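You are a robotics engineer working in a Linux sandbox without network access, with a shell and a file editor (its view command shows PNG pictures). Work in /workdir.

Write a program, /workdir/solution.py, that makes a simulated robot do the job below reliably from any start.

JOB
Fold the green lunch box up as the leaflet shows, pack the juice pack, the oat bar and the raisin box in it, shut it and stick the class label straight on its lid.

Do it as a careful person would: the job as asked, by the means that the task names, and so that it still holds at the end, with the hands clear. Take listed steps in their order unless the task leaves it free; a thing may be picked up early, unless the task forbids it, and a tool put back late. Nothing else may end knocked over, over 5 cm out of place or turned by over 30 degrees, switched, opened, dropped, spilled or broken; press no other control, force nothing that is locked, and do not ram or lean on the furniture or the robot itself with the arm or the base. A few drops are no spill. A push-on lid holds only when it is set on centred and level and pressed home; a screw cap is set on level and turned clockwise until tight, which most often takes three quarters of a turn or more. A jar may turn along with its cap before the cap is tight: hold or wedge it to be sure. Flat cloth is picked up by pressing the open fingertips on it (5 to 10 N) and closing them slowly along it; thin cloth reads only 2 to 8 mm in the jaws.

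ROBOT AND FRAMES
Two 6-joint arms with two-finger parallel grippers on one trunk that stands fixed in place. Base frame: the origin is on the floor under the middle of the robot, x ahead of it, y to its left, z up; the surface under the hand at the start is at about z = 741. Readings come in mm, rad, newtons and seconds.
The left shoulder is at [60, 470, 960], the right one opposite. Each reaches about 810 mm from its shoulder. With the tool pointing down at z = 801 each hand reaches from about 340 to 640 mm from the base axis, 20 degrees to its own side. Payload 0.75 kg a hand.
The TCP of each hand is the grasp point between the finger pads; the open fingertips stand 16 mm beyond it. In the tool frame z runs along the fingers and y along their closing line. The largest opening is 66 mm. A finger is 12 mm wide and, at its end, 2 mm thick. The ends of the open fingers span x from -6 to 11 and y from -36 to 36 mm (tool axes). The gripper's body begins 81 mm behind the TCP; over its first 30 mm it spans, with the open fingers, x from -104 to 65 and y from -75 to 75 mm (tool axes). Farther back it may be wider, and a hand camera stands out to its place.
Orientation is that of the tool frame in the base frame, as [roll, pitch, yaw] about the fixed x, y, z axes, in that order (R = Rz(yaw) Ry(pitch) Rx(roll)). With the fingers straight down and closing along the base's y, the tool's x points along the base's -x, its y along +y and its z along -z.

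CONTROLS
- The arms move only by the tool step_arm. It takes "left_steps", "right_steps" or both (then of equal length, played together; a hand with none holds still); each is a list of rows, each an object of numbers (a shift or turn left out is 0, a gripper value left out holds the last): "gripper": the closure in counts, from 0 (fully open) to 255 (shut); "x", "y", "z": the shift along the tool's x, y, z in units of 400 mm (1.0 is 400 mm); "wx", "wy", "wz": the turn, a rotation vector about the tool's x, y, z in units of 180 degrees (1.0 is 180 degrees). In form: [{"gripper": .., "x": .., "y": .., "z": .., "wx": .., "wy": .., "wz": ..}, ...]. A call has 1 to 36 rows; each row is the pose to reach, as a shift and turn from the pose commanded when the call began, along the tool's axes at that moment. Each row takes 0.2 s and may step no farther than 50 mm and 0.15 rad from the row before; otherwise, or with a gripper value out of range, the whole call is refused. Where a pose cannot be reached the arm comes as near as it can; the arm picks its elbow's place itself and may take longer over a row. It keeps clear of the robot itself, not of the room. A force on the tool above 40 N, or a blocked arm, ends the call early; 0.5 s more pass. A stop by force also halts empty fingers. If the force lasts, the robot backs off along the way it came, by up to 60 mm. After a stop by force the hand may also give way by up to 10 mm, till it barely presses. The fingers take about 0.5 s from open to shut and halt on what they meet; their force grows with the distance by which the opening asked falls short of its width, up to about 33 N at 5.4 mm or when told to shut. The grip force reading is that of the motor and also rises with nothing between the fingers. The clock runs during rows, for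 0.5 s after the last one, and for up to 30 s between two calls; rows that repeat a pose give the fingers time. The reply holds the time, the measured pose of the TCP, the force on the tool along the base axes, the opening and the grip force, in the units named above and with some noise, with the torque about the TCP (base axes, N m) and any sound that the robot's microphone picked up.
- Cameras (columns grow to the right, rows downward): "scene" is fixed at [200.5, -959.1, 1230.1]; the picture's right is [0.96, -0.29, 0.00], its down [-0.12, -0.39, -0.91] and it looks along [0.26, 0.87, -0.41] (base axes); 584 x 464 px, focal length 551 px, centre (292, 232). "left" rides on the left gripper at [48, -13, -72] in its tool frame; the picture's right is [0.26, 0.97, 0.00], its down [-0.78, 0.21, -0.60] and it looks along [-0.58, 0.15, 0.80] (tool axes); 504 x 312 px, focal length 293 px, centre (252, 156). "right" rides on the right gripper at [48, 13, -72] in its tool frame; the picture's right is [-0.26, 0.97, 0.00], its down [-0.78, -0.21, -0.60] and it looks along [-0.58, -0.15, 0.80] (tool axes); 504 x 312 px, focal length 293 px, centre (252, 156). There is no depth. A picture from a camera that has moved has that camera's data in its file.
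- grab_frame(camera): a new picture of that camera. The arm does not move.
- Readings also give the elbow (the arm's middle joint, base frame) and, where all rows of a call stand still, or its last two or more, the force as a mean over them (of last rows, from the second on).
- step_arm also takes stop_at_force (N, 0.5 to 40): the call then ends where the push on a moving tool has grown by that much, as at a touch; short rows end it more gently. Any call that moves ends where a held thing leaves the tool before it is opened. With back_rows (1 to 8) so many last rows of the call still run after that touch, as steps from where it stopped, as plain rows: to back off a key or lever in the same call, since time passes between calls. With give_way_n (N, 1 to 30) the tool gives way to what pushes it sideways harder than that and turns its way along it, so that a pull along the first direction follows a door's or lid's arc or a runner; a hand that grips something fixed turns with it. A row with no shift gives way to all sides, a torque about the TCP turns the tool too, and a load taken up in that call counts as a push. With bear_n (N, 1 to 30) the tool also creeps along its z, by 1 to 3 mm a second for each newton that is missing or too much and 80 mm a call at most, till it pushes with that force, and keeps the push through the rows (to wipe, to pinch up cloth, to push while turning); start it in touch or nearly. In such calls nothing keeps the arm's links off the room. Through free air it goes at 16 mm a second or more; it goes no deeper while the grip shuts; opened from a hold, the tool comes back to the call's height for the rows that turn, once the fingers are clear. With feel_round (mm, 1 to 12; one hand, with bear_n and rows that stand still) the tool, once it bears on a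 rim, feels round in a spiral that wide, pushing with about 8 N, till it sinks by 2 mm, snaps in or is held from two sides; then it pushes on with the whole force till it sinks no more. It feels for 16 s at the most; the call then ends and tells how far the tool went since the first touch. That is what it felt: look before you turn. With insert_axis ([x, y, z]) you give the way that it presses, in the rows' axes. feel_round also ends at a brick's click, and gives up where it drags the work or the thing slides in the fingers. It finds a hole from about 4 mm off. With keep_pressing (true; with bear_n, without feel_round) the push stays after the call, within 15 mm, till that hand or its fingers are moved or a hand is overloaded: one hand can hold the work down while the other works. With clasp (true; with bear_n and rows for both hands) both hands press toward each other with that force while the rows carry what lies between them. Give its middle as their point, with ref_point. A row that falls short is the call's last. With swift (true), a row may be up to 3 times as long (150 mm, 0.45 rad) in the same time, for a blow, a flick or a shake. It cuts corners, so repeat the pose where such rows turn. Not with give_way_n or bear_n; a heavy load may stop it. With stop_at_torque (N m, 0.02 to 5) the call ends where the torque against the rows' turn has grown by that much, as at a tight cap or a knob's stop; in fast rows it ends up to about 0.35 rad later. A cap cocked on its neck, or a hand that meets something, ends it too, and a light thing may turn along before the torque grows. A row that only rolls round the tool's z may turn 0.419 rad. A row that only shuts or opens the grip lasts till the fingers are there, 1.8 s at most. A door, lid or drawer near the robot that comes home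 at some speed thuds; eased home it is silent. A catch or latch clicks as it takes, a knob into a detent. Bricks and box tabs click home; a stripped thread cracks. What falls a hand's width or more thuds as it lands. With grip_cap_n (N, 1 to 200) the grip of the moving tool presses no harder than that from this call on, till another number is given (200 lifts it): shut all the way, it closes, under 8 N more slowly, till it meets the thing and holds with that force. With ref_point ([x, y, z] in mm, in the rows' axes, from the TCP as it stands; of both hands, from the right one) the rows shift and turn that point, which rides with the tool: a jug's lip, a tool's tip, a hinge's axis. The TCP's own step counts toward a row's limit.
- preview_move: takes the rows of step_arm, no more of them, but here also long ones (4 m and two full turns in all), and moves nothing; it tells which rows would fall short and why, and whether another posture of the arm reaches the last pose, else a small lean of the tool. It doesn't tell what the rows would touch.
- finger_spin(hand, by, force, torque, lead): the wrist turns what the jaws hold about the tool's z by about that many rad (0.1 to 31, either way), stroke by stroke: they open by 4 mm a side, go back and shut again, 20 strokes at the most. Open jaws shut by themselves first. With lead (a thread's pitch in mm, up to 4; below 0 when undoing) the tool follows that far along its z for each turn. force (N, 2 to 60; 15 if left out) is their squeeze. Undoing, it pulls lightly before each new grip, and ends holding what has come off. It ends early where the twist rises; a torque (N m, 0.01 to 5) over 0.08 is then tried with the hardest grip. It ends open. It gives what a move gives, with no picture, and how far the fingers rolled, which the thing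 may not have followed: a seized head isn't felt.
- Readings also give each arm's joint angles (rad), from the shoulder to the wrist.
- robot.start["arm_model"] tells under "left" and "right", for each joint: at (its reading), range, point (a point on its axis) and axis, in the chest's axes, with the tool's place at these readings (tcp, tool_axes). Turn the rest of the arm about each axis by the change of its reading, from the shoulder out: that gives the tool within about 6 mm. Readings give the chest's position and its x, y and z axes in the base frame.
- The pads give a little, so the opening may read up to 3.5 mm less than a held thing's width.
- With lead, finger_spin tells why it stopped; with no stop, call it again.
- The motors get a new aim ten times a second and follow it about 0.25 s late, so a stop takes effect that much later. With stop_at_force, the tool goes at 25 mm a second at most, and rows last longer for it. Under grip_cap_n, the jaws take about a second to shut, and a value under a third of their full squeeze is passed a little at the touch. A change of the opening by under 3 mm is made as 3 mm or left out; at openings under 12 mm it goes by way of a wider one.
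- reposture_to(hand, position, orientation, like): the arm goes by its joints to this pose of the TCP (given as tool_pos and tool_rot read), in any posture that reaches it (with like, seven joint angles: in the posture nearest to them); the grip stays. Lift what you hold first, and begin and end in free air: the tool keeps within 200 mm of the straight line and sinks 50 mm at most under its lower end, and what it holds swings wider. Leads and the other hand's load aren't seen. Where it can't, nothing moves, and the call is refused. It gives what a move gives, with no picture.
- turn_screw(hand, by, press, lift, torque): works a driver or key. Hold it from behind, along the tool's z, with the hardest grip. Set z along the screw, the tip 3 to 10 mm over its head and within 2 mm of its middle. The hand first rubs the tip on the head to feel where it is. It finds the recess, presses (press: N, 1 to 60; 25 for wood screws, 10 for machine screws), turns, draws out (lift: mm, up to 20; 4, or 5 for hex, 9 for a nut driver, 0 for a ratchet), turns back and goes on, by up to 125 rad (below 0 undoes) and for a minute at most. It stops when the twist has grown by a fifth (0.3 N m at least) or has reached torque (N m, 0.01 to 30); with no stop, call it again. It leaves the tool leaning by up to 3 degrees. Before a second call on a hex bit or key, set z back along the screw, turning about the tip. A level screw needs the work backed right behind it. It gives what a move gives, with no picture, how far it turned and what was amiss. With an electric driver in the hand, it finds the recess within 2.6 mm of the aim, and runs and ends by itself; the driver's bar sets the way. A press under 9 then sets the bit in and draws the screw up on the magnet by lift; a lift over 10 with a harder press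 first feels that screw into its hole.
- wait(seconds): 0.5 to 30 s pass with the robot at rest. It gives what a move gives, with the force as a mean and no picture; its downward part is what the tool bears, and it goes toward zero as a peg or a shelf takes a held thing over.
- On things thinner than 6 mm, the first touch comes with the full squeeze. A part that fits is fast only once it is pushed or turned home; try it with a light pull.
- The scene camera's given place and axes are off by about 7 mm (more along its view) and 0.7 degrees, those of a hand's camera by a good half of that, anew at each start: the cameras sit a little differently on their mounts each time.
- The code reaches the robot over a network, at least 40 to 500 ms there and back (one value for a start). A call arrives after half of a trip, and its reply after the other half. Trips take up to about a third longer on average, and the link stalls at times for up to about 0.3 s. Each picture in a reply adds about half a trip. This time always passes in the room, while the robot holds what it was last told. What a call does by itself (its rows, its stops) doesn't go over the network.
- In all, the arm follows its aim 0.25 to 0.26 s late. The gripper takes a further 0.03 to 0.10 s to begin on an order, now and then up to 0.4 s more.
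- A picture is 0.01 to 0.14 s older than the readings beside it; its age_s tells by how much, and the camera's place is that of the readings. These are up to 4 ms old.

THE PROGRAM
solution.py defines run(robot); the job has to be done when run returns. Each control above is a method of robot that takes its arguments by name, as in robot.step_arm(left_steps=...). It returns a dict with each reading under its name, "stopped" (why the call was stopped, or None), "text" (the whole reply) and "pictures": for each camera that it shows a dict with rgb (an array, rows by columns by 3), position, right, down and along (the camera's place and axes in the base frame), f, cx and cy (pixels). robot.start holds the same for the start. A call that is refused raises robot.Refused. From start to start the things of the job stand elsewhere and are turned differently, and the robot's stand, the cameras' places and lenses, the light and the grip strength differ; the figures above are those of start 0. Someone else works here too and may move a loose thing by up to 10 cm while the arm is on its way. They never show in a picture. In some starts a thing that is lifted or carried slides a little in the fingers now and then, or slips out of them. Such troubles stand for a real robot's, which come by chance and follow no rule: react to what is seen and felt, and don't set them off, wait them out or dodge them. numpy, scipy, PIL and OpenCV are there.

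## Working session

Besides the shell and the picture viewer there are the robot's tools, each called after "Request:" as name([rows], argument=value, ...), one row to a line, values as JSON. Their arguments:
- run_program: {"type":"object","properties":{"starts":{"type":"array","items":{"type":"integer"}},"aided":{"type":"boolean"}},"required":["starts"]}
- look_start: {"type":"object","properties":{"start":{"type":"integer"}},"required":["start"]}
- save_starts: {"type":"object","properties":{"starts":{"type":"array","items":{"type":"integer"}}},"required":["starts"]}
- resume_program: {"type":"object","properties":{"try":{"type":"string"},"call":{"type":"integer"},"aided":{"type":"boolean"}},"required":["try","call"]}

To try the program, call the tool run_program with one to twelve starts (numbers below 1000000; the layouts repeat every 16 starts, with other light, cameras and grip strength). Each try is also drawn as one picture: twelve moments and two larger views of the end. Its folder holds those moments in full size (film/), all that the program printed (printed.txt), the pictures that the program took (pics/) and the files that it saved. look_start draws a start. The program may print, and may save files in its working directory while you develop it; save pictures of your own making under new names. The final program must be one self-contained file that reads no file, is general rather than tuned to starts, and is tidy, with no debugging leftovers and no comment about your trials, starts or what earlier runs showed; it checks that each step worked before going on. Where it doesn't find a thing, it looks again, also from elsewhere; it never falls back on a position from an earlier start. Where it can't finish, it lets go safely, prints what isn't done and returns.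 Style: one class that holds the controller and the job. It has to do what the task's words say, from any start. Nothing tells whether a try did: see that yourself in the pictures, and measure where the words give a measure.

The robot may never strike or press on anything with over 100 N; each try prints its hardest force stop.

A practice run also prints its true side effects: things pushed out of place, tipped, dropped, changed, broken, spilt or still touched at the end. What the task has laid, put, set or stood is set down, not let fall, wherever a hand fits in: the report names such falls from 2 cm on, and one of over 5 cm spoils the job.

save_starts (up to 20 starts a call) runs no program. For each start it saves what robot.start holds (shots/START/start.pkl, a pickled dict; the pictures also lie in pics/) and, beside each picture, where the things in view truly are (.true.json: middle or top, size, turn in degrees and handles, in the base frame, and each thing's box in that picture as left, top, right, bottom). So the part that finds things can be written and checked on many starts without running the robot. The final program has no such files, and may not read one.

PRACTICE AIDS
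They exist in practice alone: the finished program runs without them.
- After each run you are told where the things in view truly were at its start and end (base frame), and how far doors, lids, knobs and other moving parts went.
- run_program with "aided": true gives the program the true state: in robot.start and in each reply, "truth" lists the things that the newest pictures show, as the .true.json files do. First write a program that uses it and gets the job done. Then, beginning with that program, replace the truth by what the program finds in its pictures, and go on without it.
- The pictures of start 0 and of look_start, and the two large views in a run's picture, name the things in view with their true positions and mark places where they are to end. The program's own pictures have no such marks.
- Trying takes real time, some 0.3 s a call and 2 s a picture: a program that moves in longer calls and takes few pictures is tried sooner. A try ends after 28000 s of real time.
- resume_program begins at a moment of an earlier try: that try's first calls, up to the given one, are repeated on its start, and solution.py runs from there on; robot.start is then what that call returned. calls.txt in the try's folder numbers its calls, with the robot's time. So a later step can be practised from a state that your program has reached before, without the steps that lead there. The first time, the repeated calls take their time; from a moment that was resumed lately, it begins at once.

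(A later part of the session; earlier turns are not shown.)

```bash
cd /workdir; cat runs/029_start12/out.txt | grep -v ^obs
```

```text
front 18 0 {'dip': 1.6} [A-4.7,3.5 Bz1.5 w66.0 f0 a0] [A-3.9,3.2 Bz1.3 w61.2 f7 a0] [A-4.0,3.9 Bz8.0 w61.0 f7 a6] [A-3.9,3.4 Bz13.3 w58.2 f0 a0] [A-3.7,3.3 Bz19.2 w58.0 f0 a0]
front 18 0 {'dip': 2.4} [A-5.0,3.3 Bz0.3 w66.0 f0 a0] [A-3.9,3.3 Bz0.6 w61.2 f4 a0] [A-3.9,3.7 Bz7.1 w61.0 f4 a6] [A-3.6,3.6 Bz13.4 w61.0 f4 a12] [A-4.0,3.6 Bz18.7 w59.0 f0 a0]
front 18 0 {'dip': 3.0} [A-4.1,3.1 Bz-0.3 w65.8 f0 a0] [A-1.7,3.5 Bz0.4 w60.5 f2 a0] [A-2.2,2.9 Bz5.7 w59.8 f0 a1] [A-1.8,3.5 Bz12.4 w59.0 f0 a1] [A-2.5,3.9 Bz18.8 w58.8 f0 a1]
front 18 4 {'dip': 2.4} [A-5.1,3.2 Bz0.2 w66.0 f0 a1] [A-4.1,3.6 Bz0.8 w61.5 f8 a1] [A-1.5,3.1 Bz6.4 w59.0 f0 a1] [A-1.9,3.0 Bz12.2 w58.5 f0 a1] [A-2.3,3.4 Bz18.2 w58.2 f0 a1]
front 26 0 {'dip': 2.4, 'squeeze': 4.5} [A-4.8,2.7 Bz-0.2 w65.8 f0 a1] [A-4.4,2.9 Bz0.3 w61.5 f9 a1] [A-4.0,3.4 Bz6.8 w61.2 f8 a7] [A-4.3,3.5 Bz13.0 w61.0 f8 a13] [A-4.4,3.6 Bz19.0 w60.5 f6 a19]
front 18 0 {'dip': 2.4, 'squeeze': 2.5} [A-3.8,3.4 Bz0.4 w66.0 f0 a3] [A-3.0,3.1 Bz0.6 w60.8 f3 a4] [A-3.5,3.6 Bz7.0 w60.5 f1 a10] [A-2.9,3.6 Bz13.4 w60.5 f2 a14] [A-2.9,3.3 Bz18.7 w58.8 f0 a4]
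back 18 0 {'dip': 2.4} [A-4.3,3.7 Bz1.2 w65.5 f0 a-0] [A-1.3,4.0 Bz1.7 w58.8 f4 a-0] [A-2.5,4.0 Bz7.4 w58.5 f3 a4] [A-2.5,3.9 Bz13.5 w58.5 f3 a9] [A-3.1,4.1 Bz19.1 w57.0 f0 a0]
back 25 0 {'dip': 3} [A-3.9,3.6 Bz0.6 w65.5 f0 a0] [A0.2,3.9 Bz1.5 w58.0 f2 a0] [A-0.6,3.8 Bz6.7 w57.0 f0 a0] [A-0.5,3.6 Bz12.3 w56.8 f0 a0] [A-1.3,3.6 Bz17.9 w56.5 f0 a0]
== MARK end 121 t 182.2 cpu 2
```

```bash
cd /workdir; ls; ls dev dev/src; wc -l dev/src/*; cat dev/src/00_head.py dev/src/10_arm.py
```

```text
dev
pics
runs
shots
solution.py
start0
dev:
build.py
core.py
ed.py
fit0.py
fit1.py
fit2.py
fr.py
fr2.py
fr3.py
fr4.py
fr5.py
harness.py
hull.py
last_test.py
lay.py
lib0.py
lib1.py
lib2.py
mock.py
mont.py
ov.py
show.sh
src

dev/src:
00_head.py
10_arm.py
20_world.py
30_sight.py
40_plan.py
50_survey.py
60_fold.py
  187 dev/src/00_head.py
  152 dev/src/10_arm.py
  110 dev/src/20_world.py
  242 dev/src/30_sight.py
  127 dev/src/40_plan.py
   24 dev/src/50_survey.py
   98 dev/src/60_fold.py
  940 total
"""Folds the lunch box, packs it, shuts it and labels it.

Lengths are in mm, joint angles in rad, all other angles in degrees; poses are 4x4 matrices.
The box frame lies under the middle of the floor: x along the long side, y toward the lid, z up.
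"""
import itertools
from types import SimpleNamespace

import cv2
import numpy as np
from numpy.linalg import inv, norm
from scipy.optimize import least_squares
from scipy.spatial import ConvexHull, cKDTree
from scipy.spatial.transform import Rotation

X, Y, Z = np.eye(3)
ORIGIN = np.zeros(3)


def vec(*values):
    return np.array(values, float)


def unit(v):
    return v / np.maximum(norm(v, axis=-1, keepdims=True), 1e-12)


def sin(degrees):
    return np.sin(np.radians(degrees))


def cos(degrees):
    return np.cos(np.radians(degrees))


def polar(radius, degrees):
    return radius * vec(cos(degrees), sin(degrees))


def wrap(angle, period=360):
    return (angle + period / 2) % period - period / 2


def bearing(v):
    return np.degrees(np.arctan2(v[1], v[0]))


def shift(v):
    pose = np.eye(4)
    pose[:3, 3] = v
    return pose


def turn(axis, degrees=1.0, about=ORIGIN):
    pose = np.eye(4)
    pose[:3, :3] = cv2.Rodrigues(np.radians(degrees) * axis)[0]
    pose[:3, 3] = about - pose[:3, :3] @ about
    return pose


def frame(origin, z, y):
    """The pose with this origin and z axis whose y axis is as near to y as can be."""
    z = unit(z)
    y = unit(y - z * (y @ z))
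    pose = shift(origin)
    pose[:3, :3] = np.c_[np.cross(y, z), y, z]
    return pose


def apply(pose, points):
    return points @ pose[:3, :3].T + pose[:3, 3]


def turn_between(a, b):
    """Rotation vector (degrees, in the axes of a) that takes pose a to pose b."""
    return np.degrees(cv2.Rodrigues(a[:3, :3].T @ b[:3, :3])[0].ravel())


def blend(a, b, share):
    pose = a @ turn(turn_between(a, b), share)
    pose[:3, 3] += share * (b[:3, 3] - a[:3, 3])
    return pose


def corners(xs, ys, zs):
    return np.array(list(itertools.product(xs, ys, zs)), float)


def spread(low, high, spacing):
    return np.linspace(low, high, int(np.ceil(abs(high - low) / spacing)) + 1)


def solid(points, spacing=12.0):
    """A convex body: its corners, its bounding planes and a cloud of points on its surface."""
    hull = ConvexHull(points)
    cloud = []
    for a, b, c in points[hull.simplices]:
        n = int(np.ceil(max(norm(b - a), norm(c - a), norm(c - b)) / spacing))
        i, j = np.triu_indices(n + 1)
        cloud.append(a + np.outer(i, b - a) / n + np.outer(n - j, c - a) / n)
    cloud = np.vstack([points] + cloud)
    kept = np.unique(np.round(cloud / (0.7 * spacing)), axis=0, return_index=True)[1]
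    return SimpleNamespace(corners=points, planes=np.unique(hull.equations.round(3), axis=0), cloud=cloud[kept])


def choices(**options):
    """All combinations of the options, those of the earliest values first."""
    picks = sorted(itertools.product(*(range(len(v)) for v in options.values())), key=sum)
    return [{name: values[i] for (name, values), i in zip(options.items(), pick)} for pick in picks]


# The arms.
HANDS = ('left', 'right')
SHOULDER = {'left': vec(60.1, 470, 960.1), 'right': vec(60.1, -470, 960.1)}
JOINT_SIGN = {'left': vec(-1, 1, 1, -1, 1, -1), 'right': np.ones(6)}
UPPER_ARM, ELBOW_OFFSET, FOREARM, HAND = 305.8, 0.1962, 300.0, 199.8
JOINT_LOW = vec(-2.2, -1.7, 0.42, -2.98, -1.77, -2.98)
JOINT_HIGH = vec(2.2, 1.2, 3.0, 2.98, 2.15, 2.98)
SOFTNESS = vec(0, 2.89, 2.03, 15, 10, 40) / 1e6
JOINT_AXES = (2, 1, 1, 2, 1, 2)
OPEN = 66.0
TIP = vec(2.5, 0, 16)
MOUNT = {hand: turn(Z, skew) @ frame(vec(50, 0, -73), vec(-0.597, 0, 0.802), -X) for hand, skew in zip(HANDS, (-15, 15))}

# The blank, lying flat: panel -> (parent, direction away from the crease, crease's distance, outline for x >= 0).
CARD = 3.0
MIDDLE_PANELS = {
    'floor': (None, Y, 0, [(97, -54), (97, 54)]),
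    'front': ('floor', -Y, 54, [(0, -101), (5.5, -102.5), (9.5, -106.5), (11, -112.7), (96.5, -112.7), (96.5, -54)]),
    'back': ('floor', Y, 54, [(96.5, 54), (96.5, 113.3)]),
    'lid': ('back', Y, 112, [(88.5, 112), (88.5, 218.5)]),
    'flap': ('lid', Y, 216.5, [(82.8, 216.5), (82.6, 254.1), (77, 264.9), (65.8, 271.3)]),
}
SIDE_PANELS = {
    'front ear': ('front', X, 95, [(95, -110.6), (120.7, -109.1), (145.7, -95), (145.8, -61.5), (141, -56.7), (95, -58.1)]),
    'back ear': ('back', X, 95, [(95, 58.1), (141, 56.7), (145.8, 61.5), (145.7, 95), (120.7, 109.1), (95, 110.6)]),
    'outer': ('floor', X, 98.2, [(98.2, -56), (158, -55.3), (158, 55.3), (98.2, 56)]),
    'top': ('outer', X, 156.2, [(156.2, -51.5), (163, -51.3), (163, 51.3), (156.2, 51.5)]),
    'inner': ('top', X, 163, [(163, -51.3), (221, -48.2), (221, 48.2), (163, 51.3)]),
    'wing': ('lid', X, 87, [(87, 115.1), (102.1, 120.5), (112.3, 128), (122.8, 139), (136.9, 160.6), (136.9, 194.8), (87, 212.7)]),
}
SIDES = {'left': -1, 'right': 1}
INNER, OUTER = 1, -1

# The food: size, and the hue (0 to 180) of the wrapper.
FOOD = {'juice pack': (vec(45, 78, 30), 10), 'oat bar': (vec(32, 84, 17), 107), 'raisin box': (vec(42, 60, 18), 138)}

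# The estimate: the box's place on the table, its creases, then a block of errors for each camera.
BOX_X, BOX_Y, TABLE, YAW, TIPPED = range(5)
CREASES = slice(5, 21)
BLOCK = {'left': 21, 'right': 34, 'scene': 47}
STATES = 60


class Setback(Exception):
    """A step did not go as it should."""


class Slipped(Setback):
    """What the fingers held has left them."""


class LunchBoxJob:
    """The controller of both arms, what is known of the scene, and the steps of the job."""

    def __init__(self, robot):
        self.robot = robot
        self.reply = robot.start
        self.random = np.random.default_rng(0)
        self.aim = {hand: self.read_joints(hand) for hand in HANDS}
        self.command = {hand: self.read_pose(hand) for hand in HANDS}
        self.friction = {hand: np.zeros(6) for hand in HANDS}
        self.opening = {hand: OPEN for hand in HANDS}
        self.hand = 'left'
        self.workers = list(HANDS)
        self.load = []
        self.push = 0.0
        self.build_robot()
        self.build_blank()
        self.things = {}
        self.casts = {camera: [] for camera in BLOCK}
        self.state = np.zeros(STATES)
        self.state[TABLE] = 741
        arm = [2.0] * 6 + [0.4] * 3 + [3.0] * 3 + [0.7]
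        scene = [1e-3] * 6 + [0.7] * 3 + [6.0, 6.0, 12.0, 0.7]
        self.covariance = np.diag(np.r_[30, 30, 8, 8, 0.01, [0.3] * 16, arm, arm, scene] ** 2)

    # ---- Kinematics and motion ----

    @staticmethod
    def links(hand, q):
        """Poses of the waist, upper arm, forearm, rolled forearm, wrist and tool."""
        q = np.degrees(q)
        offset = np.degrees(ELBOW_OFFSET)
        waist = shift(SHOULDER[hand]) @ turn(Z, q[0])
        upper = waist @ turn(Y, q[1] + offset)
        fore = upper @ shift(UPPER_ARM * Z) @ turn(Y, q[2] - offset)
        rolled = fore @ shift(FOREARM * Z) @ turn(Z, q[3])
        wrist = rolled @ turn(Y, q[4])
        return waist, upper, fore, rolled, wrist, wrist @ shift(HAND * Z) @ turn(Z, q[5])

    def forward(self, hand, q):
        return self.links(hand, q)[-1]

    @staticmethod
    def inverse(hand, poses, bend):
        """Joint angles for each pose, with the wrist bent down (bend = 1) or up (-1)."""
        poses = np.asarray(poses)
        w = poses[:, :3, 3] - HAND * poses[:, :3, 2] - SHOULDER[hand]
        waist = np.arctan2(w[:, 1], w[:, 0])
        elbow = np.arccos(np.clip(((w ** 2).sum(1) - UPPER_ARM ** 2 - FOREARM ** 2) / (2 * UPPER_ARM * FOREARM), -1, 1))
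        shoulder = (np.arctan2(norm(w[:, :2], axis=1), w[:, 2])
                    - np.arctan2(FOREARM * np.sin(elbow), UPPER_ARM + FOREARM * np.cos(elbow)))
        m = Rotation.from_euler('ZY', np.c_[waist, shoulder + elbow]).inv().as_matrix() @ poses[:, :3, :3]
        return np.c_[waist, shoulder - ELBOW_OFFSET, elbow + ELBOW_OFFSET,
                     np.arctan2(bend * m[:, 1, 2], bend * m[:, 0, 2]),
                     bend * np.arccos(np.clip(m[:, 2, 2], -1, 1)),
                     np.arctan2(bend * m[:, 2, 1], -bend * m[:, 2, 0])]

    @staticmethod
    def joint_room(qs):
        """How far (rad) a run of postures keeps from the joints' ends and from a straight wrist."""
        if len(qs) > 1 and np.abs(np.diff(qs, axis=0)).max() > 0.8:
            return -1.0
        return min((qs - JOINT_LOW).min(), (JOINT_HIGH - qs).min(), np.abs(qs[:, 4]).min() - 0.2)

    @staticmethod
    def lag(q, direction):
        """How far the soft joints stay behind their aim, by friction and by the arm's weight."""
        _, upper, fore, rolled, _, tool = LunchBoxJob.links('left', np.r_[0, q[1:]])
        hand = np.cross(tool[:3, :3] @ vec(-10, 0, 85), -0.00736 * Z)
        elbow = hand[1] + 0.01128 * (rolled[0, 3] - fore[0, 3])
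        shoulder = elbow + 0.0207 * (fore[0, 3] - upper[0, 3])
        sag = vec(0, 2.89 * shoulder, 2.03 * elbow, 15 * hand @ fore[:3, 2], 10 * hand @ rolled[:3, 1], 40 * hand @ tool[:3, 2])
        return (direction * vec(2.5, 3.6 + 1.5 * abs(shoulder), 5.5, 2.5, 4, 2.5) - sag) / 1000

    def offsets(self, hand):
        """The true joint angles less their readings."""
        return np.radians(self.state[BLOCK[hand]:BLOCK[hand] + 6])

    def read_pose(self, hand):
        pose = shift(self.reply[hand + '_tool_pos'])
        pose[:3, :3] = Rotation.from_euler('xyz', self.reply[hand + '_tool_rot']).as_matrix()
        return pose

    def read_joints(self, hand):
        return np.delete(np.array(self.reply[hand + '_joint angles'], float), 2) * JOINT_SIGN[hand]

    def posture(self, hand):
        return self.read_joints(hand) + self.offsets(hand)

    def tool(self):
        """Where the working hand truly is."""
        return self.forward(self.hand, self.posture(self.hand))

    def width(self):
        return self.reply[self.hand + '_gripper_width']

    def reposture(self, hand, q):
        pose = self.forward(hand, q)
        self.reply = self.robot.reposture_to(
            hand=hand, position=pose[:3, 3].tolist(), like=np.insert(q * JOINT_SIGN[hand], 2, 0).tolist(),
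            orientation=Rotation.from_matrix(pose[:3, :3]).as_euler('xyz').tolist())
        self.command[hand], self.aim[hand] = pose, self.read_joints(hand)

    def drive(self, hand, qs, openings, **options):
        """Runs a hand through postures (as read), one a row, aiming ahead by the joints' lag."""
        poses = []
        for q in qs:
            self.friction[hand] = np.clip(self.friction[hand] + (q - self.aim[hand]) / 0.001, -1, 1)
            self.aim[hand] = q
            poses.append(self.forward(hand, q + self.lag(q, self.friction[hand])))
        poses, openings = self.rows([(self.command[hand], self.opening[hand])] + list(zip(poses, openings)), 49, 8.4)
        openings = self.in_steps(self.opening[hand], openings)
        for first in range(0, len(poses), 36):
            base, rows = self.command[hand], []
            for pose, opening in zip(poses[first:first + 36], openings[first:]):
                values = np.r_[apply(inv(base), pose[:3, 3]) / 400, turn_between(base, pose) / 180,
                               np.clip(255 * (1 - opening / OPEN), 0, 255)]
                rows.append(dict(zip(('x', 'y', 'z', 'wx', 'wy', 'wz', 'gripper'), values.tolist())))
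            self.reply = self.robot.step_arm(**{hand + '_steps': rows}, **options)
            self.command[hand], self.opening[hand] = pose, opening
            if self.reply['stopped']:
                self.command[hand], self.aim[hand] = self.read_pose(hand), self.read_joints(hand)
                self.push = 0.0
                raise (Slipped if 'left the tool' in self.reply['stopped'] else Setback)(self.reply['stopped'])

    @staticmethod
    def rows(waypoints, stride=32.0, swing=6.0):
        """Cuts the way between (pose, opening) waypoints into rows; the first waypoint is left out."""
        poses, openings = [], []
        for (a, wide_a), (b, wide_b) in zip(waypoints, waypoints[1:]):
            n = int(np.ceil(max(norm(b[:3, 3] - a[:3, 3]) / stride, norm(turn_between(a, b)) / swing,
                                abs(wide_b - wide_a) / min(stride, 22), 0.01)))
            for share in np.arange(1, n + 1) / n:
                poses.append(blend(a, b, share))
                openings.append(wide_a + share * (wide_b - wide_a))
        return poses, openings

    def move(self, waypoints, stride=32.0, swing=6.0, dwell=0, push=0.0, **options):
        """Moves the working hand through (true pose, opening) waypoints; by the last it presses down with push (N)."""
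        hand = self.hand
        q = self.aim[hand] + self.offsets(hand)
        q -= self.push * self.give(q)
        poses, openings = self.rows([(self.forward(hand, q), self.opening[hand])] + list(waypoints), stride, swing)
        qs = self.inverse(hand, poses + poses[-1:] * dwell, np.sign(q[4]))
        if self.joint_room(np.vstack([q, qs])) < -0.1:
            raise Setback('the hand cannot follow the way')
        qs += [force * self.give(q) for q, force in zip(qs, np.linspace(self.push, push, len(qs) + 1)[1:])]
        self.push = push
        self.drive(hand, qs - self.offsets(hand), openings + openings[-1:] * dwell, **options)

    def settle(self, waypoint, tolerance=1.0):
        """Takes out what is left of the servo error at a waypoint in free air."""
        for _ in range(4):
            if np.abs(apply(self.tool(), TIP) - apply(waypoint[0], TIP)).max() < tolerance:
                return
            self.aim[self.hand] = self.read_joints(self.hand)
            self.move([waypoint])

    def give(self, q):
        """How far the joints yield to one newton on the fingertips from below."""
        links = self.links(self.hand, q)
        tip = apply(links[-1], TIP)
        return SOFTNESS * [np.cross(tip - link[:3, 3], -Z) @ link[:3, axis] for link, axis in zip(links, JOINT_AXES)]

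    @staticmethod
    def in_steps(present, openings):
        """The gripper makes no change under 3 mm, so it is led to its last opening in larger ones."""
        result = [openings[-1]]
        for opening in openings[-2::-1]:
            change = opening - result[0]
            result.insert(0, result[0] if abs(change) < 1.7 else result[0] + np.sign(change) * max(abs(change), 3.3))
        for i, opening in enumerate(result):
            if abs(opening - present) >= 3 or opening in (0, OPEN):
                break
            result[i] = present
        return result
```

```bash
cd /workdir; cat dev/src/20_world.py dev/src/30_sight.py
```

```text
    # ---- The shapes of the robot, the box and the other things ----

    def build_robot(self):
        finger = np.vstack([corners((-2.4, 7.4), (0, 2), (16,)), corners((-26, 38), (5, 27), (-42, -70))])
        self.fingers = {side: solid(finger * vec(1, side, 1)) for side in (-1, 1)}
        self.gripper = [solid(corners((-22, 28), (-75, 75), (-100, -68))),
                        solid(corners((-40, 30), (-32, 32), (-200, -95))),
                        solid(np.array([(x, y, z) for y in (-24, 24) for x, z in
                                        ((-40, -136), (-40, -118), (-63, -96), (-105, -113), (-94, -138))], float))]
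        self.lens = {hand: solid(corners((33, 65), (y - 14, y + 14), (-92, -64))) for hand, y in zip(HANDS, (-13, 13))}
        self.upper_arm = solid(corners((-65, 35), (-40, 40), (140, UPPER_ARM + 25)), 25)
        self.forearm = solid(corners((-28, 28), (-36, 36), (-FOREARM, 22)), 25)
        self.plate = solid(corners((-100, 172), (-592, 592), (790, 836)), 18)
        self.pedestal = solid(corners((-75, 75), (-75, 75), (-125, 20)), 25)

    def build_blank(self):
        self.panels = {}
        for name, (parent, out, distance, half) in MIDDLE_PANELS.items():
            self.add_panel(name, parent, out, distance, half + [(-x, y) for x, y in half[::-1] if x])
        for side, sign in SIDES.items():
            for name, (parent, out, distance, outline) in SIDE_PANELS.items():
                parent = parent if parent in MIDDLE_PANELS else f'{side} {parent}'
                self.add_panel(f'{side} {name}', parent, sign * out, distance, [(sign * x, y) for x, y in outline[::sign]])
        for name, panel in self.panels.items():
            joined = [other for key, other in self.panels.items() if key == panel.parent or other.parent == name]
            panel.cut = np.array([all(cv2.pointPolygonTest(other.outline, tuple(point[:2]), False) < 0 for other in joined)
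                                  for point in panel.rim + 2.5 * panel.outward])

    def add_panel(self, name, parent, out, distance, outline):
        flat = np.c_[outline, np.zeros(len(outline))]
        rim, outward = [], []
        for a, b in zip(flat, np.roll(flat, -1, axis=0)):
            for share in spread(0, 1, 5 / norm(b - a))[1:-1]:
                rim.append(a + share * (b - a))
                outward.append(np.cross(unit(b - a), Z))
        index = CREASES.start + len(self.panels) - 1
        self.panels[name] = SimpleNamespace(
            parent=parent, index=index, chain=self.panels[parent].chain + [index] if parent else [],
            out=out, axis=np.cross(out, Z), pivot=out * distance + CARD / 2 * Z, length=(flat @ out).max() - distance,
            outline=np.float32(outline), rim=np.array(rim), outward=np.array(outward),
            body=solid(np.vstack([flat, flat + CARD * Z]), 10))

    def angle(self, name):
        return self.state[self.panels[name].index]

    def bent(self, angles):
        """The estimate with some creases at other angles."""
        state = self.state.copy()
        for name, angle in angles.items():
            state[self.panels[name].index] = angle
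        return state

    def panel_poses(self, state=None):
        """For each panel, the pose that takes it from the flat blank to where it is."""
        state = self.state if state is None else state
        poses = {}
        for name, panel in self.panels.items():
            if panel.parent:
                poses[name] = poses[panel.parent] @ turn(panel.axis, state[panel.index], panel.pivot)
            else:
                poses[name] = self.footing(state) @ turn(-X, state[TIPPED], self.panels['back'].pivot)
        return poses

    def footing(self, state=None):
        """The box frame as it is with the floor on the table."""
        state = self.state if state is None else state
        return shift(state[:3]) @ turn(Z, state[YAW])

    def box_bodies(self, state=None, without=()):
        return [(self.panels[name].body, pose) for name, pose in self.panel_poses(state).items() if name not in without]

    def arm_bodies(self, hand, q, opening=None):
        """The lens, the gripper and the arm, and with an opening the fingers too."""
        _, upper, _, rolled, _, tool = self.links(hand, q)
        bodies = [(body, tool) for body in [self.lens[hand]] + self.gripper] + [(self.forearm, rolled), (self.upper_arm, upper)]
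        if opening is not None:
            bodies += [(body, tool @ shift(side * opening / 2 * Y)) for side, body in self.fingers.items()]
        return bodies

    def room_bodies(self, without=()):
        """The robot's stand and all things but the box."""
        return [(self.plate, np.eye(4))] + [(thing.body, thing.pose) for name, thing in self.things.items() if name not in without]

    @staticmethod
    def cloud(bodies):
        return np.vstack([apply(pose, body.cloud) for body, pose in bodies])

    @staticmethod
    def gap(bodies, points, enough=30.0):
        """The least distance, up to enough, from the points to the bodies; below zero inside them."""
        for body, pose in bodies:
            local = (points - pose[:3, 3]) @ pose[:3, :3]
            near = local[((local > body.corners.min(0) - abs(enough)) & (local < body.corners.max(0) + abs(enough))).all(1)]
            if len(near):
                enough = min(enough, (near @ body.planes[:, :3].T + body.planes[:, 3]).max(1).min())
        return enough

    @staticmethod
    def hidden(eye, points, bodies, margin=0.0):
        """Which of the points lie behind one of the bodies, grown by a margin."""
        result = np.zeros(len(points), bool)
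        for body, pose in bodies:
            normals = body.planes[:, :3] @ pose[:3, :3].T
            height = (normals @ (eye - pose[:3, 3]) + body.planes[:, 3] - margin)[:, None]
            rate = normals @ (points - eye).T
            crossing = -height / np.where(rate == 0, 1e-9, rate)
            enter = np.where(rate < 0, crossing, 0).max(0, initial=0)
            result |= enter < np.where(rate >= 0, crossing, 1).min(0, initial=1)
        return result

    # ---- Seeing: one Kalman estimate of the box, the joint offsets and the cameras' mounts ----

    def snap(self, camera):
        return self.prepare(camera, self.robot.grab_frame(camera=camera)['pictures'][camera])

    def prepare(self, camera, picture):
        """A picture with its colours balanced, and what is needed to draw the scene into it."""
        rgb = cv2.GaussianBlur(np.float32(picture['rgb']), (0, 0), 0.7)
        grey = rgb[(rgb.min(2) > 50) & (rgb.max(2) < 245) & (rgb[..., 1] < 1.12 * rgb[..., 0]) & (rgb.min(2) > 0.6 * rgb.max(2))]
        if len(grey) > 10000:
            self.casts[camera].append(np.median(grey / grey[:, 1:2], axis=0))
        rgb /= np.median(self.casts[camera] or [np.ones(3)], axis=0)
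        red, green, blue = np.moveaxis(rgb, 2, 0)
        excess = np.minimum(green - red, 3 * (green - blue))
        card = np.clip((excess / (green + 8) - 0.06) / 0.28, 0, 1)
        mount = frame(np.array(picture['position'], float), np.array(picture['along']), np.array(picture['down']))
        joints = {hand: self.read_joints(hand) for hand in HANDS}
        if camera in HANDS:
            mount = inv(self.forward(camera, joints[camera])) @ mount
        return SimpleNamespace(
            camera=camera, rgb=rgb, excess=excess, card=card, mount=mount, joints=joints, jitter=np.zeros(6),
            vote=(2 * card - 1) * np.clip((rgb.max(2) - 30) / 25, 0, 1), focal=picture['f'],
            centre=vec(picture['cx'], picture['cy']) - 0.5, widths={hand: self.reply[hand + '_gripper_width'] for hand in HANDS})

    def eye(self, view, state=None):
        """The camera's true pose and focal length."""
        errors = (self.state if state is None else state)[BLOCK[view.camera]:][:13]
        mount = errors[6:12] + view.jitter
        pose = view.mount @ shift(mount[3:]) @ turn(mount[:3])
        if view.camera in HANDS:
            pose = self.forward(view.camera, view.joints[view.camera] + np.radians(errors[:6])) @ pose
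        return pose, view.focal * (1 + errors[12] / 100)

    def project(self, view, points, state=None):
        pose, focal = self.eye(view, state)
        local = (points - pose[:3, 3]) @ pose[:3, :3]
        return view.centre + focal * local[..., :2] / np.maximum(local[..., 2:], 1.0)

    def on_level(self, view, pixels, height):
        """The points at this height that the pixels show."""
        pose, focal = self.eye(view)
        rays = np.insert((pixels - view.centre) / focal, 2, 1, axis=-1) @ pose[:3, :3].T
        return pose[:3, 3] + rays * (height - pose[2, 3]) / np.minimum(rays[..., 2:], -1e-3)

    @staticmethod
    def sample(image, pixels):
        pixels = np.float32(pixels)
        return cv2.remap(image, pixels[..., 0], pixels[..., 1], cv2.INTER_LINEAR)

    @staticmethod
    def in_picture(view, pixels, border=4):
        return ((pixels > border) & (pixels < np.array(view.card.shape[::-1]) - 1 - border)).all(-1)

    def screened(self, view, points, state=None, without=()):
        """Which points the robot or the other things may hide in this view."""
        state = self.state if state is None else state
        eye = self.eye(view, state)[0][:3, 3]
        result = self.hidden(eye, points, self.room_bodies(without), 4)
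        for hand in HANDS:
            q = view.joints[hand] + np.radians(state[BLOCK[hand]:][:6])
            bodies = self.arm_bodies(hand, q, view.widths[hand])
            if hand == view.camera:
                result |= self.hidden(eye, points, bodies[-2:], 2.5)
            else:
                result |= self.hidden(eye, points, bodies + [(self.pedestal, shift(SHOULDER[hand]))], 8)
        return result

    def edges(self, view, state, names):
        """Points on the visible rims of the panels' green faces, with their pixels and normals in the picture."""
        eye = self.eye(view, state)[0][:3, 3]
        poses = self.panel_poses(state)
        parts = []
        for name in names:
            panel, pose = self.panels[name], poses[name]
            inside = apply(inv(pose), eye)[2] > CARD / 2
            used = panel.cut | (not inside and abs(state[panel.index]) > 45) & (panel.outward @ panel.out < -0.99)
            outward = panel.outward[used] @ pose[:3, :3].T
            moved_by = np.zeros((used.sum(), STATES))
            moved_by[:, list(range(CREASES.start)) + panel.chain] = 1
            parts.append((apply(pose, panel.rim[used] + inside * CARD * Z), outward, np.cross(outward, pose[:3, 2]), moved_by))
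        points, outward, along, moved_by = (np.vstack(part) for part in zip(*parts))
        pixels, inner, ahead = self.project(view, np.array([points, points - 25 * outward, points + along]), state)
        normals = unit(ahead - pixels)[:, ::-1] * (1, -1)
        depth = ((pixels - inner) * normals).sum(1)
        normals *= np.sign(depth)[:, None]
        kept = np.flatnonzero(self.in_picture(view, pixels) & (np.abs(depth) > 3) & (norm(points - eye, axis=1) > 45))
        both = np.vstack([points[kept], points[kept] - outward[kept] * 75 / np.abs(depth[kept, None])])
        covered = self.hidden(eye, both + 0.5 * unit(eye - both), self.box_bodies(state)).reshape(2, -1).any(0)
        kept = kept[~covered & ~self.screened(view, points[kept], state)]
        weights = np.minimum(1, norm(ahead - pixels, axis=1))
        return points[kept], pixels[kept], normals[kept], weights[kept], moved_by[kept]

    def silhouette(self, view, state):
        mask = np.zeros(view.card.shape, np.uint8)
        for body, pose in self.box_bodies(state):
            pixels = np.clip(self.project(view, apply(pose, body.corners), state), -4000, 4000)
            cv2.fillConvexPoly(mask, cv2.convexHull(np.int32(np.round(4 * pixels))), 1, shift=2)
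        return mask

    def match(self, view, pixels, normals, scale):
        """How far along each normal the green ends, and how clearly."""
        steps = np.arange(-8, 9)
        lines = pixels[:, None] + scale * steps[:, None] * normals[:, None]
        card = self.sample(view.card, lines)
        drop = (card[:, :-3] + card[:, 1:-2] - card[:, 2:-1] - card[:, 3:]) / 2 * self.in_picture(view, lines[:, 3:], 0)
        places = steps[1:-2] + 0.5
        if scale > 1:
            drop *= self.sample(view.vote, lines)[:, 3:] < -0.5
        best = (drop / (1 + (places / 5) ** 2)).argmax(1)
        offsets = places[best]
        if scale == 1:
            fall = np.maximum(-np.diff(self.sample(view.excess, lines)), 1e-3) ** 2
            fall *= np.abs(steps[1:] - 0.5 - offsets[:, None]) <= 2
            offsets = (fall * (steps[1:] - 0.5)).sum(1) / fall.sum(1)
        return scale * offsets, drop[np.arange(len(best)), best]

    def twists(self, view, state):
        """For each entry of the estimate and of the view's jitter, the motion (turn, shift) that it stands for."""
        twists = np.zeros((STATES + 6, 6))

        def about(axis, point):
            return np.radians(np.r_[axis, np.cross(point, axis)])

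        twists[:3, 3:] = np.eye(3)
        twists[YAW] = about(Z, state[:3])
        for name, pose in self.panel_poses(state).items():
            panel, way = (self.panels['back'], -1) if name == 'floor' else (self.panels[name], 1)
            twists[self.panels[name].index] = about(way * pose[:3, :3] @ panel.axis, apply(pose, panel.pivot))
        first, pose = BLOCK[view.camera], self.eye(view, state)[0]
        if view.camera in HANDS:
            links = self.links(view.camera, view.joints[view.camera] + np.radians(state[first:first + 6]))
            twists[first:first + 6] = [about(link[:3, axis], link[:3, 3]) for link, axis in zip(links, JOINT_AXES)]
        twists[first + 6:first + 9] = [about(axis, pose[:3, 3]) for axis in pose[:3, :3].T]
        twists[first + 9:first + 12, 3:] = pose[:3, :3].T
        twists[STATES:] = twists[first + 6:first + 12]
        return twists

    def residuals(self, view, state, names, scale):
        """The misfit of the box's edges in pixels, their weights, and how the estimate moves them."""
        points, pixels, normals, weights, moved_by = self.edges(view, state, names)
        if not len(points):
            return np.zeros(0), np.zeros(0), np.zeros((0, STATES + 6))
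        offsets, clearness = self.match(view, pixels, normals, scale)
        weights = weights * (clearness > (0.5 if scale > 1 else 0.2))
        if scale > 1:
            weights *= self.sample(self.silhouette(view, state), (pixels + (8 + scale) * normals)[None])[0] == 0
        pose, focal = self.eye(view, state)
        slant = ((pixels - view.centre) * normals).sum(1)
        pull = np.c_[focal * normals, -slant] @ pose[:3, :3].T / ((points - pose[:3, 3]) @ pose[:3, 2])[:, None]
        moved_by[:, CREASES.stop:] = -1
        slopes = np.c_[np.cross(points, pull), pull] @ self.twists(view, state).T * np.c_[moved_by, -np.ones((len(points), 6))]
        slopes[:, BLOCK[view.camera] + 12] = slant / 100
        return offsets, weights, slopes

    def fit(self, views, state, scales, names):
        """Refines a guess against the views, from coarse to fine, held by what was known before."""
        size = STATES + 6 * len(views)
        known = np.diag(np.r_[np.zeros(STATES), np.tile([0.08] * 3 + [0.4] * 3, len(views)) ** -2.0])
        known[:STATES, :STATES] = inv(self.covariance)
        before, guess = (np.r_[values, np.zeros(size - STATES)] for values in (self.state, state))
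        for scale in scales:
            parts = []
            for i, view in enumerate(views):
                own = STATES + 6 * i + np.arange(6)
                view.jitter = guess[own]
                offsets, weights, slopes = self.residuals(view, guess[:STATES], names, scale)
                wide = np.zeros((len(offsets), size))
                wide[:, np.r_[:STATES, own]] = slopes
                parts.append((offsets, weights, wide))
            offsets, weights, slopes = (np.concatenate(part) for part in zip(*parts))
            step = np.zeros(size)
            for tolerance in (4, 2, 1, 1):
                trust = weights / (1 + ((offsets - slopes @ step) / (tolerance * scale)) ** 2) ** 2 / (1.5 * scale) ** 2
                information = known + slopes.T * trust @ slopes
                step = np.linalg.solve(information, slopes.T @ (trust * offsets) + known @ (before - guess))
            guess = guess + step
        return guess[:STATES], inv(information)[:STATES, :STATES]

    def agreement(self, view, state, names, tolerance=2.5):
        """The length of rim that should show, and how much of it does."""
        _, pixels, normals, weights, _ = self.edges(view, state, names)
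        if not len(pixels):
            return np.zeros(2)
        offsets, clearness = self.match(view, pixels, normals, 1)
        weights = weights * (self.sample(view.rgb, (pixels - 3 * normals)[None])[0].max(1) > 35)
        return vec(weights.sum(), weights @ (np.clip(clearness / 0.25, 0, 1) * np.exp(-0.5 * (offsets / tolerance) ** 2)))

    def likeness(self, views, state):
        """How well a guess explains the views, by area and by edges."""
        return sum((view.vote * self.silhouette(view, state)).sum() + self.agreement(view, state, self.panels) @ (-25, 60)
                   for view in views)

    def search(self, views, state, reach, yaws):
        """The place on the table, within reach of the guess, where the box covers most green."""
        state = state.copy()
        points = apply(inv(self.footing(state)), self.cloud(self.box_bodies(state)))
        points = points[self.random.choice(len(points), 300, replace=False)]
        for span, turns in ((reach, yaws), (reach / 8, np.arange(-8, 9, 2))):
            places = state[:3] + corners(*[np.linspace(-span, span, 25)] * 2, (0,))
            turns = state[YAW] + turns
            scores = np.array([sum(self.sample(view.vote, self.project(view, places[:, None] + apply(turn(Z, yaw), points))).sum(1)
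                                   for view in views) for yaw in turns])
            i, j = np.unravel_index(scores.argmax(), scores.shape)
            state[:3], state[YAW] = places[j], turns[i]
        return state

    def direction(self, *names):
        """The change of the estimate in which these creases move together."""
        return np.eye(STATES)[[self.panels[name].index for name in names]].sum(0)

    def loosen(self, slide=6.0, bend=2.0):
        """Allows for what a touch may have done to the box."""
        doubt = np.zeros(STATES)
        doubt[[BOX_X, BOX_Y, YAW]] = slide, slide, slide / 2
        doubt[TIPPED:CREASES.stop] = np.where(np.abs(self.state[TIPPED:CREASES.stop]) > 4, bend, bend / 2)
        self.covariance += np.diag(doubt ** 2)

    def observe(self, views, doubts=(), scales=(5, 2.5, 1, 1)):
        """Updates the estimate from the views. A doubt is (names of creases, lowest, highest angle) to scan over."""
        moving = {self.panels[name].index for names, _, _ in doubts for name in names}
        steady = [name for name, panel in self.panels.items() if not moving & set(panel.chain)]
        for names, _, _ in doubts:
            self.covariance += 20 ** 2 * np.outer(self.direction(*names), self.direction(*names))
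        for lost in (False, True):
            state = self.state
            if lost:
                self.loosen(slide=40)
                state = self.search(views, state, 130, np.arange(-40, 41, 8))
            if doubts:
                state = self.fit(views, state, scales[:-1], steady)[0]
            for names, low, high in list(doubts) * min(len(doubts), 2):
                change = self.direction(*names)
                guesses = [state + change * (angle - state[self.panels[names[0]].index]) for angle in spread(low, high, 3 / len(names))]
                state = max(guesses, key=lambda guess: self.likeness(views, guess))
            state, covariance = self.fit(views, state, scales, self.panels)
            expected, found = sum(self.agreement(view, state, self.panels) for view in views)
            self.quality = (expected, found)
            if found > max(0.6 * expected, 15):
                self.state, self.covariance = state, covariance
                return True
        return False
```

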